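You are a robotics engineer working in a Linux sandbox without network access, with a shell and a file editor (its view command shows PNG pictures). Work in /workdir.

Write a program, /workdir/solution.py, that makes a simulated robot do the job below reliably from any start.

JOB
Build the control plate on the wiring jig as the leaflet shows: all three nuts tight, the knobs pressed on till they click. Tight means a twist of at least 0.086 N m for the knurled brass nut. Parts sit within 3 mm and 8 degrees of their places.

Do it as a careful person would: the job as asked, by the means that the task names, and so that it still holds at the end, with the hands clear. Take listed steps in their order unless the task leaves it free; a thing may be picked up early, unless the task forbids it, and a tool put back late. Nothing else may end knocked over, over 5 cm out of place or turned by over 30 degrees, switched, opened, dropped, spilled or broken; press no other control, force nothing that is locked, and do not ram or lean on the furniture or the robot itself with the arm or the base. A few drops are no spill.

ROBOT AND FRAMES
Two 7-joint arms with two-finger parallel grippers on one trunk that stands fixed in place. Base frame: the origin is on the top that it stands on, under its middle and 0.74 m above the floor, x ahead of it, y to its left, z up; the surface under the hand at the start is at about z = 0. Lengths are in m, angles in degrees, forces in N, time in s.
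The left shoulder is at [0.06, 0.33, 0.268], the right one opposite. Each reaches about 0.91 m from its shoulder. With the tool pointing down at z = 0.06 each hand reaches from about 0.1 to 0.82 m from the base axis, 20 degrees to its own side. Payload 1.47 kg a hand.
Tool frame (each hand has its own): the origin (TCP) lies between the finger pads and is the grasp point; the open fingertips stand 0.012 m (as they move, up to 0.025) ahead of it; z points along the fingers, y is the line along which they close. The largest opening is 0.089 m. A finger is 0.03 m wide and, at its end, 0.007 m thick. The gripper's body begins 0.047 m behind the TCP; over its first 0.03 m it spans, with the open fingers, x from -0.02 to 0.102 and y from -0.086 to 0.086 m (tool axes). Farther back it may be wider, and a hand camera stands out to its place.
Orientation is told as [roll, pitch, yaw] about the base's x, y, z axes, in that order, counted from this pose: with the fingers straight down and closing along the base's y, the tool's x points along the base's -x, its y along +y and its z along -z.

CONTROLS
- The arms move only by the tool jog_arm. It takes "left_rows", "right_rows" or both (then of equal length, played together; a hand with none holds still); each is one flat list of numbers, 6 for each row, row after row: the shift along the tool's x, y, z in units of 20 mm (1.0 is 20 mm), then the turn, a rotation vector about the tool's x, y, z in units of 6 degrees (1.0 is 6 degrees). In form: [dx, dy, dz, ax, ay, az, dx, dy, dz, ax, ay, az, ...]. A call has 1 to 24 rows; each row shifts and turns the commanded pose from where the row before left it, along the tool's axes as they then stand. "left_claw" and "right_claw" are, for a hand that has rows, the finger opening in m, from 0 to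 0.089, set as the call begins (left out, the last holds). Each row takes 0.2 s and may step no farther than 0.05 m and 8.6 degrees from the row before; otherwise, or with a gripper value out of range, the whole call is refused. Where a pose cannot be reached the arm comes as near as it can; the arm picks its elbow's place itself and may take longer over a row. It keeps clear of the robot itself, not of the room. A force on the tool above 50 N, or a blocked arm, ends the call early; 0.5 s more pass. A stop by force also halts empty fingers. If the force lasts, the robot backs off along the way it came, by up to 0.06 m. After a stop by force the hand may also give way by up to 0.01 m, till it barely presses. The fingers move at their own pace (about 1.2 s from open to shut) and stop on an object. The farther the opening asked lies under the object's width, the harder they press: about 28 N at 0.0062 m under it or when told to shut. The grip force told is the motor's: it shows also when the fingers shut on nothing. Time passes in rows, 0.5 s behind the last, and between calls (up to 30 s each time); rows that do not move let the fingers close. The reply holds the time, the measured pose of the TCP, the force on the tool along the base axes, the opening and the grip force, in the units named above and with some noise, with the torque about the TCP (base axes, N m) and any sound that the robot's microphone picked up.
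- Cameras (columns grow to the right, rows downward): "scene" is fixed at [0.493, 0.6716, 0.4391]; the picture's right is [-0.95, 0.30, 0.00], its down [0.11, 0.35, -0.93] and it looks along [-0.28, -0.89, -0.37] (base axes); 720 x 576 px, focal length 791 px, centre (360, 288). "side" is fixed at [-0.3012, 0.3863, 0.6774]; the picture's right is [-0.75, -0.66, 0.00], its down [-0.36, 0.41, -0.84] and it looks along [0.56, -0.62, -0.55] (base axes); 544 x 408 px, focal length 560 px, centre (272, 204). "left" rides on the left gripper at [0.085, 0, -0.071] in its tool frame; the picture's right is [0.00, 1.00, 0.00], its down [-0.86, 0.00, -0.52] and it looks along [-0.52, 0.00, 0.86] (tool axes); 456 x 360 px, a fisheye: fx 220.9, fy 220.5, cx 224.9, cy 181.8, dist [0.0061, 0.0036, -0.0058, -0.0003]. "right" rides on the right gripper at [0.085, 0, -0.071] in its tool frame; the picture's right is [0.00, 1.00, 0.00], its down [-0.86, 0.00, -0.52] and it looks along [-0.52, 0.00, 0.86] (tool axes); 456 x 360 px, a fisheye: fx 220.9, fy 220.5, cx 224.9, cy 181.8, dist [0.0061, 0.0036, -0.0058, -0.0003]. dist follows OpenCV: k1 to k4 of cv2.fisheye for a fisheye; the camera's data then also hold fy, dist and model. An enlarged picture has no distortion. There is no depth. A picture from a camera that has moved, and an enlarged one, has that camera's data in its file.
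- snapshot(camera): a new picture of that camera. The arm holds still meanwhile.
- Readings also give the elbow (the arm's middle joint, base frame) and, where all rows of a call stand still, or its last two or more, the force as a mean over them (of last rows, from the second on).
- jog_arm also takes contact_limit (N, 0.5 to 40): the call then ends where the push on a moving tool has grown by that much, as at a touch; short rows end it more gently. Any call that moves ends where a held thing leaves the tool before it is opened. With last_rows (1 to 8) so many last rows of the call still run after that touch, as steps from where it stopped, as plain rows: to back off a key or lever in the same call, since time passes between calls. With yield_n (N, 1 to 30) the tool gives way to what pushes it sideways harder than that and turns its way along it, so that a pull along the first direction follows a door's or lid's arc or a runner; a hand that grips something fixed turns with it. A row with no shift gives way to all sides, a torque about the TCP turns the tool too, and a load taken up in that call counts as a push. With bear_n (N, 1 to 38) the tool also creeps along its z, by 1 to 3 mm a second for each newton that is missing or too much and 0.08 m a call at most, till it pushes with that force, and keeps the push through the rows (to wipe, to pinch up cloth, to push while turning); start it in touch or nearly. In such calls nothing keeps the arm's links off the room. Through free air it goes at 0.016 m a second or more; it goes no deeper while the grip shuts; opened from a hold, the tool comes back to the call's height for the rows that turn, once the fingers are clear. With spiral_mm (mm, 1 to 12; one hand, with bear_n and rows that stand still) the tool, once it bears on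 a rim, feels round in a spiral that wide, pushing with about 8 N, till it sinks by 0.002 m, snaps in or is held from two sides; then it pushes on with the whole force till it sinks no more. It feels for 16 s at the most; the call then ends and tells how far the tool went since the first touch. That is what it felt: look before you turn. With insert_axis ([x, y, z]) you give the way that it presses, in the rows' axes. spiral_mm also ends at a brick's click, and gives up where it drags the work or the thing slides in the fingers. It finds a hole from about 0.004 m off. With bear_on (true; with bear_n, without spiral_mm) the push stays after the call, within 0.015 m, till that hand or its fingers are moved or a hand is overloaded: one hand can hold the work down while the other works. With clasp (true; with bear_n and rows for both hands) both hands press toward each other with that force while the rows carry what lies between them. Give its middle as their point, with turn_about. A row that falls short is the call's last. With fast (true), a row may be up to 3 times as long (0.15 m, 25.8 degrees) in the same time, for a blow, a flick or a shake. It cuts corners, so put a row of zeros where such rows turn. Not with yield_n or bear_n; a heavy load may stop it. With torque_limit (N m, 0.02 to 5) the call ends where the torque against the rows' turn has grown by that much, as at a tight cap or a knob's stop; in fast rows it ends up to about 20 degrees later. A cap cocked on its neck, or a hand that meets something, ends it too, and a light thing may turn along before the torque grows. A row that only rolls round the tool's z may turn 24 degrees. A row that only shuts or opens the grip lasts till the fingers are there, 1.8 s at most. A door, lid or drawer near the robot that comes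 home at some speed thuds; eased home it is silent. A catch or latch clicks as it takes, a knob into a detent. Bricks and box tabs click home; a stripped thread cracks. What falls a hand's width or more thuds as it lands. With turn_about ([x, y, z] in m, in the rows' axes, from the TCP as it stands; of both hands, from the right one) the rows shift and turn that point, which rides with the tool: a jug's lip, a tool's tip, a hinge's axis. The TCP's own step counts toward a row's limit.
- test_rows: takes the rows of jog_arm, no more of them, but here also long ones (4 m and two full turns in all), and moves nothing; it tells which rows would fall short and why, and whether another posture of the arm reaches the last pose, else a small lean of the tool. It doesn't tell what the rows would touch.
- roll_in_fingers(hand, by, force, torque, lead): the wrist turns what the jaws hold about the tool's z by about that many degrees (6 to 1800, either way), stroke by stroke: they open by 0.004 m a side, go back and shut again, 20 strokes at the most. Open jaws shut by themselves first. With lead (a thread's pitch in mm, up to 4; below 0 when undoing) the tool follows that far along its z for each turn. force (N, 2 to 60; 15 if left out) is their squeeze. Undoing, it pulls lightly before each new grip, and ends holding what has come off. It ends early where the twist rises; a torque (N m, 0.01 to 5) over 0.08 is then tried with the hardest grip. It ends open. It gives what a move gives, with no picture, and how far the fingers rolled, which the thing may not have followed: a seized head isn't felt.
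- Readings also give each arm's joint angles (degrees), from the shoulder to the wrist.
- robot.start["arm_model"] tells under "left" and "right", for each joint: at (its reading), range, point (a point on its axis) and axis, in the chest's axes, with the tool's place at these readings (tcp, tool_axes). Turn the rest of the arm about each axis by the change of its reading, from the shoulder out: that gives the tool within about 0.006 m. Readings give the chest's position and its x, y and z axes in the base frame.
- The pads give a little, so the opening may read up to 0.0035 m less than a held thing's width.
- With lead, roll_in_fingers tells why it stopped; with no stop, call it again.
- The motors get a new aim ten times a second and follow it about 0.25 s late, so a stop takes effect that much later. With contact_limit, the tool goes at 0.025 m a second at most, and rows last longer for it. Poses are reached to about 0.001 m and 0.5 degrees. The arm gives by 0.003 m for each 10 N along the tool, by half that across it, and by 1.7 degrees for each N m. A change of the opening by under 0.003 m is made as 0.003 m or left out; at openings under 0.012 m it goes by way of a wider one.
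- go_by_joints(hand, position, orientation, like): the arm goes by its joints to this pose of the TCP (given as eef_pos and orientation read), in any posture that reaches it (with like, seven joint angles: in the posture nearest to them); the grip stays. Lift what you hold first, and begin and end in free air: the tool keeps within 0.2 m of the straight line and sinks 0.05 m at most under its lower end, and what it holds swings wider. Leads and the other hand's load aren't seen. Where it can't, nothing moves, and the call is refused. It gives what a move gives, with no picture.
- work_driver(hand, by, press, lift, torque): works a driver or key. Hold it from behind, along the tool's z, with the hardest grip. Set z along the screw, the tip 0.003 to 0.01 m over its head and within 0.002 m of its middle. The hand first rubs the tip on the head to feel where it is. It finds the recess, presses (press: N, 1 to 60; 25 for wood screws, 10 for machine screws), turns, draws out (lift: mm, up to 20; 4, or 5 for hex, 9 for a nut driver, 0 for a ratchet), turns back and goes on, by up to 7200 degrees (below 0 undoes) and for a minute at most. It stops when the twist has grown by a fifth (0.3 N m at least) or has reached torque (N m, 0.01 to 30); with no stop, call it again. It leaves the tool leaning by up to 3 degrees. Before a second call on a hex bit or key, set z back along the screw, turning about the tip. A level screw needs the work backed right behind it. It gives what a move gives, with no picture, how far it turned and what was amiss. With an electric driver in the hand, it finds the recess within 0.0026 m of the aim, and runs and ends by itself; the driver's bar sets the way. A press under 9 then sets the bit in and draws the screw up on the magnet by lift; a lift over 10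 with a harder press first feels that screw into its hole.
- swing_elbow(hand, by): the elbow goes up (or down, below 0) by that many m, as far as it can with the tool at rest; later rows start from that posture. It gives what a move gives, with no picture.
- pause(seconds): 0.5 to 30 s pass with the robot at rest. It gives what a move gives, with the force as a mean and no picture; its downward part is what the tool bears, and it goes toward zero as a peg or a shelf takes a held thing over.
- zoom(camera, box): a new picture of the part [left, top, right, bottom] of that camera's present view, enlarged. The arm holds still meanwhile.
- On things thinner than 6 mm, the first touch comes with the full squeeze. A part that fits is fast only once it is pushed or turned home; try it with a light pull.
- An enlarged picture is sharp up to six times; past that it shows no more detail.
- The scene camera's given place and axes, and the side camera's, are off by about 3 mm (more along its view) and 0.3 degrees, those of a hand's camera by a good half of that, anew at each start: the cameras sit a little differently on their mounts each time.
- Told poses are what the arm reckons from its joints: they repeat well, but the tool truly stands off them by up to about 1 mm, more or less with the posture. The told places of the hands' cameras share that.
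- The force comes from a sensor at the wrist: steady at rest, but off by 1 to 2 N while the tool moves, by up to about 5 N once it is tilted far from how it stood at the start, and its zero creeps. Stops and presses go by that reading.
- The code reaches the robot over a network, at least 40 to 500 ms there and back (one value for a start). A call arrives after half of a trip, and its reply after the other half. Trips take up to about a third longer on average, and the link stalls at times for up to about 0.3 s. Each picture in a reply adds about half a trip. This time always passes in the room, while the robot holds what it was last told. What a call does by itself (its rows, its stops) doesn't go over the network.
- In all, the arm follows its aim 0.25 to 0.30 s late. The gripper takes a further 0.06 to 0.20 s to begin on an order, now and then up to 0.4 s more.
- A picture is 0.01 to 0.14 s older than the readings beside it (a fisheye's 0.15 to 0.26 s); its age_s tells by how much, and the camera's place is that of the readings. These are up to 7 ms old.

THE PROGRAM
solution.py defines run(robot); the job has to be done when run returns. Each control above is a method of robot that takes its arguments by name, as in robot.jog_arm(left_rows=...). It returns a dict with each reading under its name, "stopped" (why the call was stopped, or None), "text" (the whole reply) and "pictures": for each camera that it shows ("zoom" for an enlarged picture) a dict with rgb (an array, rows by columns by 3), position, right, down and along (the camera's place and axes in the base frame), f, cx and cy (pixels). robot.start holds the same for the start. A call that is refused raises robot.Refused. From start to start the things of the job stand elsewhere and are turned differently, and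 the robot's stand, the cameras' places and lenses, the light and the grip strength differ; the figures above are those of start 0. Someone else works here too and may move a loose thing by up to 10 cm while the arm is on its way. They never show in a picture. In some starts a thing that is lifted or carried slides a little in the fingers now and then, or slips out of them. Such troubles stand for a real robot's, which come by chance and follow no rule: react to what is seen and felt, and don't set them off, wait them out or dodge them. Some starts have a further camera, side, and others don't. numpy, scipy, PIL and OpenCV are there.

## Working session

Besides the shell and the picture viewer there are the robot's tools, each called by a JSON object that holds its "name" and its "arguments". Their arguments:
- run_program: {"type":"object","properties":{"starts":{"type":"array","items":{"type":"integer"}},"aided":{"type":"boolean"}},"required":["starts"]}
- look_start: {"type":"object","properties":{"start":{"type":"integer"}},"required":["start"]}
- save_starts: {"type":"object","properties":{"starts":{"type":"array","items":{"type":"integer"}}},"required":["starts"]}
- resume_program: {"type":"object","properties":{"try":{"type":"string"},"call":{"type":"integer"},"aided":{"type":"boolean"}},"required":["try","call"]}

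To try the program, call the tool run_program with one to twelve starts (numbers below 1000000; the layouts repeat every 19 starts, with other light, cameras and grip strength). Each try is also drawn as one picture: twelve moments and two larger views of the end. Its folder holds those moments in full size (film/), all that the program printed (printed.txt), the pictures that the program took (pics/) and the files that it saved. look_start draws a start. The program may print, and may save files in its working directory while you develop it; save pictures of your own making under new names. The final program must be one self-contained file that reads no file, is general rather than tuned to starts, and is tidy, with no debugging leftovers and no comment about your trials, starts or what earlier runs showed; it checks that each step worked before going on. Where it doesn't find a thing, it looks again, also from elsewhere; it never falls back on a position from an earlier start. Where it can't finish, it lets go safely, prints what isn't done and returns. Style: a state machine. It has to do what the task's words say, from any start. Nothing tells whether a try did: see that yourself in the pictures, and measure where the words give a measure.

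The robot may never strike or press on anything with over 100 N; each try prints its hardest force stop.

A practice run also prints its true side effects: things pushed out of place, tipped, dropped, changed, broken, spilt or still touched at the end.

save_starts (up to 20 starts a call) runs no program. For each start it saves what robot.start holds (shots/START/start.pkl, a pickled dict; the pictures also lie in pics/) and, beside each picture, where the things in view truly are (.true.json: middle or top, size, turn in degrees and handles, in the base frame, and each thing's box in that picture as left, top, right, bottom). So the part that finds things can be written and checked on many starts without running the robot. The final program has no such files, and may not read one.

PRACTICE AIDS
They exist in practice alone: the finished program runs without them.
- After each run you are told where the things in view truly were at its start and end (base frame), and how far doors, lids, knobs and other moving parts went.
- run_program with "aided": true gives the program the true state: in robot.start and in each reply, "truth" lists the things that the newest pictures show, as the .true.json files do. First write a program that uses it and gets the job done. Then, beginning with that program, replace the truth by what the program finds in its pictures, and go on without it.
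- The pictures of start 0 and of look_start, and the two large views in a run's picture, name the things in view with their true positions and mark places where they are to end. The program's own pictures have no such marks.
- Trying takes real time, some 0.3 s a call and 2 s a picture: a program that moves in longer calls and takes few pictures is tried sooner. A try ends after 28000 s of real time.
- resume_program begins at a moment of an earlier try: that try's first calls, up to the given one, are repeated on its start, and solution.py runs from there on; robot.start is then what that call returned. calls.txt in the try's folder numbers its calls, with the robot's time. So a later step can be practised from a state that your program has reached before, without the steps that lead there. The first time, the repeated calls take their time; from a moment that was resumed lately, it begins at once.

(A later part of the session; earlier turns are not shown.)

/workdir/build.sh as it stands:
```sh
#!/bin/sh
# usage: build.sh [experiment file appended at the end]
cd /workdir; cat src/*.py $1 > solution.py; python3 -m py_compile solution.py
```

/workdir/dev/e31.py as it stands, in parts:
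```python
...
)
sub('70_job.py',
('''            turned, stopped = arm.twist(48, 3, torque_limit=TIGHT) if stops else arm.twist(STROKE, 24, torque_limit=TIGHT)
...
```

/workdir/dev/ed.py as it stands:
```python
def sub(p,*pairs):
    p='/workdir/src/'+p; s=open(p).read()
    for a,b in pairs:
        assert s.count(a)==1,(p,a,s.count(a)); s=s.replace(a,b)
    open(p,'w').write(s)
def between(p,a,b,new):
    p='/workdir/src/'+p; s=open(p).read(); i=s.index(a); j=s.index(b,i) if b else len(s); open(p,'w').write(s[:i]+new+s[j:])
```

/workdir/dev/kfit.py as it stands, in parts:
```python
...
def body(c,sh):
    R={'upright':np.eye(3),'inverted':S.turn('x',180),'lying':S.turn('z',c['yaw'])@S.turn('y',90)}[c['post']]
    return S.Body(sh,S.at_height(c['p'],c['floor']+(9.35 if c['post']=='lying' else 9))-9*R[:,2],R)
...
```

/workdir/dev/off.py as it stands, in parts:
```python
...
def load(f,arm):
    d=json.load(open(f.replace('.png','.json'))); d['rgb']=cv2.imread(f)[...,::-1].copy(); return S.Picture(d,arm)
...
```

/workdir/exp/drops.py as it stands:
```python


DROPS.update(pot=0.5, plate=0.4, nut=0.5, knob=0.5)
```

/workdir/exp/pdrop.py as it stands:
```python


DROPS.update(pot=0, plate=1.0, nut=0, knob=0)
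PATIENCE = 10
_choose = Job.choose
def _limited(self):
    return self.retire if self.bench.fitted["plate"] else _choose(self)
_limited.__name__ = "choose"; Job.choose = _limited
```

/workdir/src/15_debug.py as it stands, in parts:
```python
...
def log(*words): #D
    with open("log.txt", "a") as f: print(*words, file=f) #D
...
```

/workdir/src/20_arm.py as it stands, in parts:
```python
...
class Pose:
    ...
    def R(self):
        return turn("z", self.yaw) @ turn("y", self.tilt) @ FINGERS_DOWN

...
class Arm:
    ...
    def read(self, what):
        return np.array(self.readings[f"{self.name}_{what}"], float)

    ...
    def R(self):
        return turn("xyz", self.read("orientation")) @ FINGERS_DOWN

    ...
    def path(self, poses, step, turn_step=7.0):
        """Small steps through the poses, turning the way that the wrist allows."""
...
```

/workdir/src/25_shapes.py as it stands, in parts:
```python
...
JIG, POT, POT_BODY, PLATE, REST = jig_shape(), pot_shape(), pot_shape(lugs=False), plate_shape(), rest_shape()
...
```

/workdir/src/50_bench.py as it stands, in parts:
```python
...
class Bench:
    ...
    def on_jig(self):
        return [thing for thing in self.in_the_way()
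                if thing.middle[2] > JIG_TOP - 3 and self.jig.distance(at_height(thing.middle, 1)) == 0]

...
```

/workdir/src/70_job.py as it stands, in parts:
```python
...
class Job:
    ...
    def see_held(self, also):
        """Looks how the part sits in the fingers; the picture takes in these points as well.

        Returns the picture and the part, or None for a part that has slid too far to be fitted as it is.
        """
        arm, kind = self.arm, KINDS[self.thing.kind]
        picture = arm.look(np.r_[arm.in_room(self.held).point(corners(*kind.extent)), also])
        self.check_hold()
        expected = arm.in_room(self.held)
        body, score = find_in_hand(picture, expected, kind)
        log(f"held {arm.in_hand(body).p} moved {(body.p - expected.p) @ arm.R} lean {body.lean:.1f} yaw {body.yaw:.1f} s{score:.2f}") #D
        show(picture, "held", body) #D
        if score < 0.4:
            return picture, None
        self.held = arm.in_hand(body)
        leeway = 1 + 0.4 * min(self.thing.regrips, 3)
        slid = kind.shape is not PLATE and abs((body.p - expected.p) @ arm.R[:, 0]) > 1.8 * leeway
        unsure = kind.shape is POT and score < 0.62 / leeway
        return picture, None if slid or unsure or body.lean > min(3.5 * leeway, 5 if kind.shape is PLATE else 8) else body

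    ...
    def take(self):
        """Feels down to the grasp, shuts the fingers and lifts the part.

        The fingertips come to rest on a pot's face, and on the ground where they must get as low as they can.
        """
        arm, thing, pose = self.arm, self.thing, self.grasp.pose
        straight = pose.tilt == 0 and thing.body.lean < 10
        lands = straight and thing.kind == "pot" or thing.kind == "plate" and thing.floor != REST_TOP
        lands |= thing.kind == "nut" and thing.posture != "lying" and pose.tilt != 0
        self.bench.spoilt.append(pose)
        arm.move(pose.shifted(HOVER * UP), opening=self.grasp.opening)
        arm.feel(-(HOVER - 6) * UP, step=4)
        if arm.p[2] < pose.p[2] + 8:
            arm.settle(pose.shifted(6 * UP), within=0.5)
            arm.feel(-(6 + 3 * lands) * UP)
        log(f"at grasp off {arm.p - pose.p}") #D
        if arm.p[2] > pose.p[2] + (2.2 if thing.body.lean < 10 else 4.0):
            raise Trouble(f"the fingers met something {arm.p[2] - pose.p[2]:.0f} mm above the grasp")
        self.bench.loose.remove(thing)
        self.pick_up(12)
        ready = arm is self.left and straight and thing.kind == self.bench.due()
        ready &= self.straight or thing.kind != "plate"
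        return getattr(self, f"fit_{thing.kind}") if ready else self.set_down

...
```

View /workdir/view/m1.png

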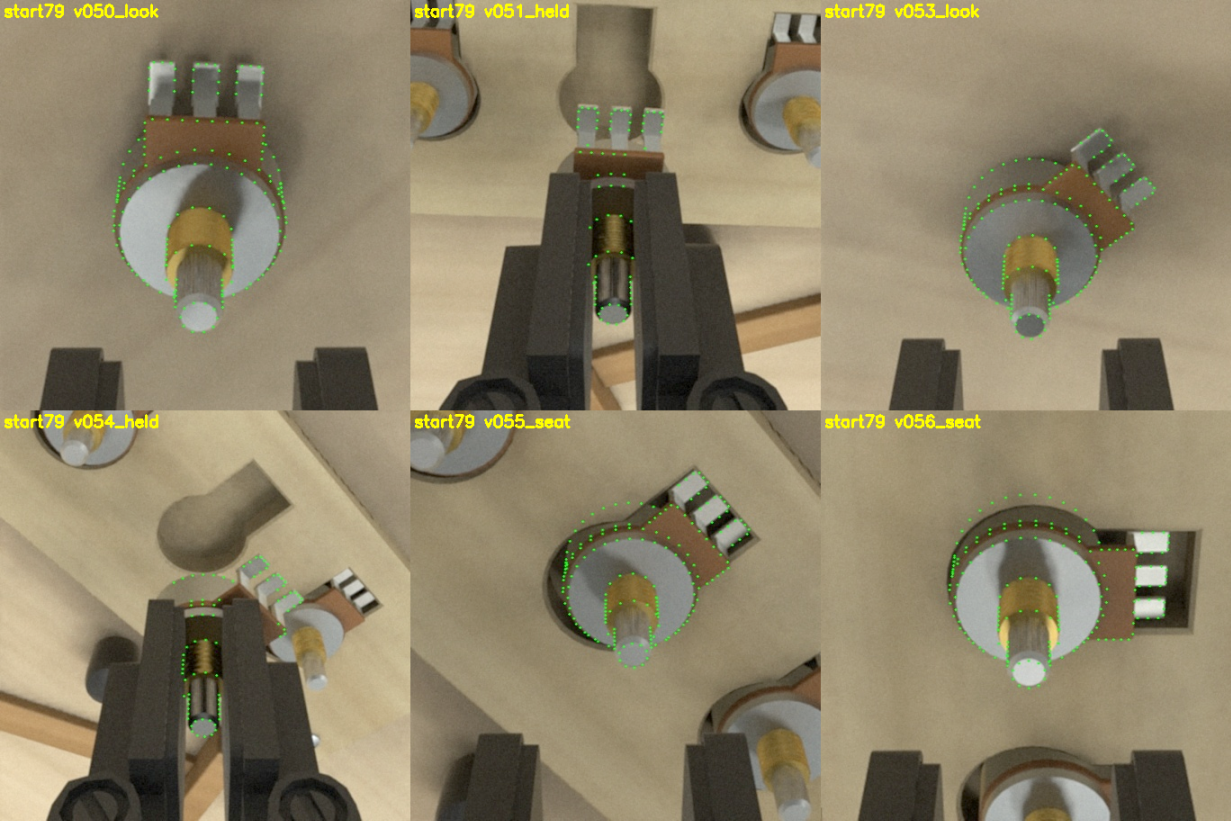

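```bash
cd /workdir; python3 - <<'E'
import glob,re,numpy as np
rows=[]
for f in sorted(glob.glob('runs/05[346]_*/log.txt')):
    L=open(f).read().splitlines(); g=None
    for l in L:
        m=re.match(r'grasp left (\w+) \[(.*?)\] yaw (\S+)',l)
        if m: g=(m[1],np.array(m[2].split(),float),float(m[3]))
        m=re.match(r'held \[(.*?)\] moved \[(.*?)\] lean (\S+)',l)
        if m and g: rows.append((f.split('/')[1],g[0],g[1],g[2],np.array(m[2].split(),float),float(m[3])))
for k in('pot','nut','knob','plate'):
    d=np.array([r[4][0] for r in rows if r[1]==k]); print(k,len(d),np.percentile(d,[2,10,50,90,98]))
for r in rows:
    if abs(r[4][0])>1.6: print(r[0],r[1],r[2][:2],r[3],r[4],r[5])
print([ (r[2][:2].round().tolist(),r[4][0]) for r in rows if r[0]=='056_start79'])
E
```

```text
pot 120 [-6.286 -2.01  -0.3    0.9    1.3  ]
nut 63 [-0.976 -0.7   -0.1    0.78   1.276]
knob 63 [-1.176 -0.7   -0.2    0.5    0.928]
plate 31 [-1.06 -0.5  -0.3   0.1   0.6 ]
053_start41 pot [281.3  46.8] 90.0 [-2.7 -0.5 -1.6] 22.9
053_start42 pot [167.2 -17.9] 180.0 [-2.2 -0.4 -0. ] 1.8
053_start42 pot [180.6 -82.1] 120.0 [-2.  -0.1 -0. ] 0.2
054_start56 pot [180.6 -79.8] 165.0 [-7.5 -0.6 -1.1] 19.7
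054_start60 pot [291.4 173.7] 135.0 [-1.8 -0.5 -0. ] 0.8
054_start60 pot [283.1  46.3] 90.0 [-14.3  -0.5  -1.6] 23.5
056_start68 pot [249.8   6. ] 195.0 [-2.4 -0.  -0. ] 2.0
056_start72 pot [327.6 180. ] 120.0 [-2.1 -0.7 -0. ] 2.6
056_start72 pot [341.3 118.8] 150.0 [-1.9 -0.4 -0. ] 2.2
056_start73 pot [244.8 -48.8] 0.0 [-6.1 -0.4 -1.6] 24.6
056_start73 pot [180.4 -79.5] 105.0 [-1.7  0.  -0. ] 2.3
056_start73 pot [463.1  51.5] 180.0 [-2.4 -0.2 -0. ] 1.2
056_start73 pot [182.5 -82.5] 135.0 [-1.9 -0.2 -0. ] 2.1
056_start76 pot [439.3  29.5] 255.0 [-1.8 -0.3 -0. ] 1.2
056_start76 pot [ 159.8 -149.3] 210.0 [-1.9 -0.3  0. ] 0.4
056_start79 pot [182.3 -80.2] 150.0 [-6.4  0.3 -1.1] 18.7
056_start79 pot [ 201.1 -109.4] 135.0 [-2.7  0.2 -0. ] 2.2
056_start79 pot [362.7 159.8] 135.0 [-2.7  0.2 -0. ] 1.1
056_start79 pot [362.2 159. ] 195.0 [-2.1 -0.4 -0. ] 0.8
[([283.0, 47.0], np.float64(-0.8)), ([182.0, -81.0], np.float64(-0.5)), ([182.0, -80.0], np.float64(-6.4)), ([201.0, -109.0], np.float64(-2.7)), ([182.0, -82.0], np.float64(-0.5)), ([306.0, -70.0], np.float64(0.3)), ([363.0, 160.0], np.float64(-2.7)), ([362.0, 159.0], np.float64(-2.1)), ([181.0, -73.0], np.float64(-1.6))]
```

```bash
cd /workdir; ls shots | head -30 | tr '\n' ' '; ls shots/3 shots/3/pics; python3 - <<'E'
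import glob,re,json,numpy as np
np.set_printoptions(precision=1,suppress=True)
def truth(n):
    T={}
    for f in glob.glob(f'shots/{n}/**/*.true.json',recursive=True):
        d=json.load(open(f)); d=d if isinstance(d,list) else d.get('things',d)
        for t in d:
            if 'pot' in t['name']:
                c=1000*np.array(t['centre']); a=np.radians(t['yaw']-90); T[tuple(c.round())]=c[:2]-5*np.array([np.cos(a),np.sin(a)])
    return list(T.values())
for f in sorted(glob.glob('runs/05[346]_*/log.txt')):
    n=int(f.split('start')[1].split('/')[0])%19; T=truth(n); out=[]; e=None; seen=set()
    for l in open(f):
        m=re.match(r'jig .*\] \[(.*?)\] \[(.*?)\]$',l)
        if m: mount=m[1]
        m=re.match(r'grasp left pot \[(.*?)\] yaw (\S+)',l)
        if m: yaw=np.radians(float(m[2]))
        m=re.match(r'look pot lean 0 to 0 \[(.*?)\]',l)
        if m:
            p=np.array(m[1].split(),float)[:2]; k=min(range(len(T)),key=lambda k:np.hypot(*(T[k]-p))); d=p-T[k]
            e=-(d@[np.cos(yaw),np.sin(yaw)]) if np.hypot(*d)<6 and k not in seen else None; seen.add(k)
        m=re.match(r'held \[(.*?)\] moved \[(.*?)\]',l)
        if m and e is not None: out.append(f"{e:5.1f}/{m[2].split()[0]:>5}"); e=None
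    print(f.split('/')[1],'mount',mount.ljust(15),' '.join(out))
E
```

```text
0 1 10 11 12 13 14 15 16 17 18 2 3 4 5 6 7 8 9 shots/3:
pics
start.pkl

shots/3/pics:
000_left.json
000_left.png
000_left.true.json
000_right.json
000_right.png
000_right.true.json
000_scene.json
000_scene.png
000_scene.true.json
000_side.json
000_side.png
000_side.true.json
053_start41 mount  2.6 -0.1  1.6   -1.1/  1.3
053_start42 mount  0.7 -1.3  0.5    0.0/ -1.3   0.2/ -2.2  -0.8/ -0.6
053_start43 mount -0.1 -0.9 -0.9    0.3/  0.2  -0.9/ -0.4
053_start44 mount -0.8 -2.1 -0.7   -1.7/  1.2   0.4/ -0.5   0.8/ -0.3
053_start45 mount  1.6 -1.3  3.2   -1.2/ -0.4   0.1/ -0.6  -0.3/  0.6
053_start46 mount  1.1  0.1 -2.6   -0.4/  0.2  -1.6/ -1.3  -0.4/  0.5
053_start50 mount -0.6 -2.  -4.6   -0.8/ -0.3  -0.8/ -0.4
053_start52 mount  0.7  2.6 -1.7   -0.5/ -0.7  -0.3/  0.1
053_start53 mount  0.4 -0.1  0.    -0.9/ -0.1  -1.8/  0.4
053_start54 mount  0.  -0.   0.1    0.1/ -1.4  -0.7/  0.3  -0.2/ -0.5
054_start55 mount -1.3  0.1 -1.1   -0.0/  0.8  -1.2/  -0.
054_start56 mount -0.4  0.1 -0.4   -0.5/  0.3  -0.2/  0.2
054_start57 mount -0.9  0.6  0.6    1.6/ -0.9   0.6/ -0.2  -1.3/ -0.4
054_start58 mount  1.2  1.4 -0.6   -1.4/  1.1   0.4/ -0.9
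054_start59 mount  1.2 -0.1 -1.7   -1.2/  0.8  -0.7/  1.6
054_start60 mount 1.  1.1 1.1       0.5/ -1.8   0.4/-14.3
054_start61 mount -0.4  1.5  4.5   -1.3/  0.8  -1.3/   1.   0.5/ -0.5
054_start62 mount -0.7  0.1 -3.     0.2/   0.  -0.9/ -0.1  -0.2/ -1.2
054_start63 mount 0.2 1.2 0.2      -1.3/  0.2   0.5/  0.5
054_start64 mount -0.2  3.1  2.2   -1.6/  0.8
054_start65 mount  0.5  0.1 -1.2   -0.1/ -0.5  -0.6/ -0.4
054_start66 mount -0.4  0.1 -0.5   -1.5/  1.2  -0.6/  0.1
056_start67 mount  0.3  0.9 -3.7    1.5/  0.1  -0.1/ -0.4  -0.4/ -0.1
056_start68 mount -0.1 -0.8 -1.6   -0.3/ -2.4  -1.2/  0.3   0.2/  0.1
056_start69 mount 2.  1.5 0.2      -1.5/ -0.3  -1.1/  0.7  -1.9/  0.1
056_start70 mount -0.4  1.9  1.3   -1.0/   0.  -0.3/  0.3   0.5/ -1.1
056_start71 mount  2.4  0.8 -2.1    0.3/ -0.6  -0.8/ -0.6   0.2/  0.1
056_start72 mount  1.  -1.8 -1.2   -0.7/ -0.1  -0.5/ -2.1
056_start73 mount -0.2  1.  -2.6   -1.5/ -6.1   0.1/ -2.4  -1.6/  1.1
056_start74 mount 2.8 0.9 0.3      -0.5/  0.7  -0.4/ -0.2
056_start75 mount -1.1 -0.2 -3.1    0.7/  0.3   0.8/ -0.8
056_start76 mount  1.5  1.  -0.3   -0.1/ -1.8  -0.2/ -1.9   0.9/ -1.6
056_start77 mount  0.5  0.5 -2.6   -0.7/  1.2
056_start79 mount -0.1 -0.4 -2.1   -0.5/ -0.8
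```

```bash
cd /workdir; python3 - <<'E'
import glob,re,numpy as np
rows=[]
for f in sorted(glob.glob('runs/05[346]_*/log.txt')):
    L=[l for l in open(f).read().splitlines() if not l.strip().startswith('[v')]
    for i,l in enumerate(L):
        if l.startswith('--- fit_pot'):
            m=re.match(r'held \[(.*?)\] moved \[(.*?)\] lean (\S+) yaw (\S+) s(\S+)',L[i+1])
            if not m or 'lowered' not in L[i+2]: continue
            sp='spiral' in L[i+3]
            rows.append((float(m[2].split()[0]),float(m[3]),float(m[5]),sp,f.split('/')[1],L[i+2].strip()[:50],L[i+3].strip()[:45] if sp else ''))
rows.sort()
for lo,hi in((-9,-1.2),(-1.2,-.5),(-.5,.5),(.5,9)):
    r=[x for x in rows if lo<=x[0]<hi]; print(lo,hi,len(r),'spirals',sum(x[3] for x in r),'lean',np.mean([x[1] for x in r]).round(1))
for x in rows:
    if x[0]<-1.2: print(*x)
E
```

```text
-9 -1.2 15 spirals 3 lean 1.4
-1.2 -0.5 13 spirals 2 lean 1.1
-0.5 0.5 51 spirals 15 lean 1.0
0.5 9 24 spirals 5 lean 0.9
-2.1 0.8 0.77 True 056_start79 lowered to 21.3 touch True off [-0.3 -0.1] spiral to 12.7 off [-2.8  2.2] stopped in row
-2.0 0.2 0.85 False 053_start42 lowered to 12.4 touch True off [-0.  -0.3] 
-1.9 2.1 0.82 False 056_start73 lowered to 12.9 touch True off [0.6 0.8] 
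-1.9 2.2 0.75 False 056_start72 lowered to 13.1 touch True off [-0.1 -0.6] 
-1.8 0.8 0.75 False 054_start60 lowered to 12.8 touch True off [ 0.6 -0.1] 
-1.8 1.2 0.84 False 056_start76 lowered to 12.9 touch True off [ 0.7 -0.4] 
-1.7 2.3 0.82 False 056_start73 lowered to 13.1 touch True off [0.2 0.7] 
-1.6 1.0 0.74 False 056_start76 lowered to 12.9 touch True off [0.5 0.1] 
-1.5 1.9 0.81 False 054_start56 lowered to 13.1 touch True off [-0.5 -0.7] 
-1.4 0.2 0.87 True 053_start54 lowered to 16.7 touch True off [ 0.4 -0.5] spiral to 16.3 off [-3.5  1.6] stopped in row
-1.3 0.1 0.74 True 054_start60 lowered to 16.5 touch True off [-0.2  0.8] spiral to 12.7 off [1.9 0.1] None
-1.3 0.8 0.71 False 053_start42 lowered to 12.9 touch True off [-0.  -0.5] 
-1.3 1.4 0.83 False 056_start68 lowered to 12.9 touch True off [-0.4 -0.4] 
-1.3 2.5 0.77 False 056_start77 lowered to 12.9 touch True off [0.2 0.3] 
-1.3 3.3 0.77 False 053_start46 lowered to 13.2 touch True off [0.2 0.1] 
```

```bash
cd /workdir; python3 - <<'E'
import sys; sys.path.insert(0,'dev')
from ed import *
sub('70_job.py',("""        slid = kind.shape is not PLATE and abs((body.p - expected.p) @ arm.R[:, 0]) > 1.8 * leeway
""","""        slid = abs((body.p - expected.p) @ arm.R[:, 0]) > {PLATE: np.inf, POT: 3.0}.get(kind.shape, 1.8) * leeway
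"""),
("""        self.bench.loose.remove(thing)
""","""        self.shaken |= thing in self.bench.on_jig()        # it may have hidden something
        self.bench.loose.remove(thing)
"""))
E
./build.sh exp/drops.py
```

```text
(no output)
```

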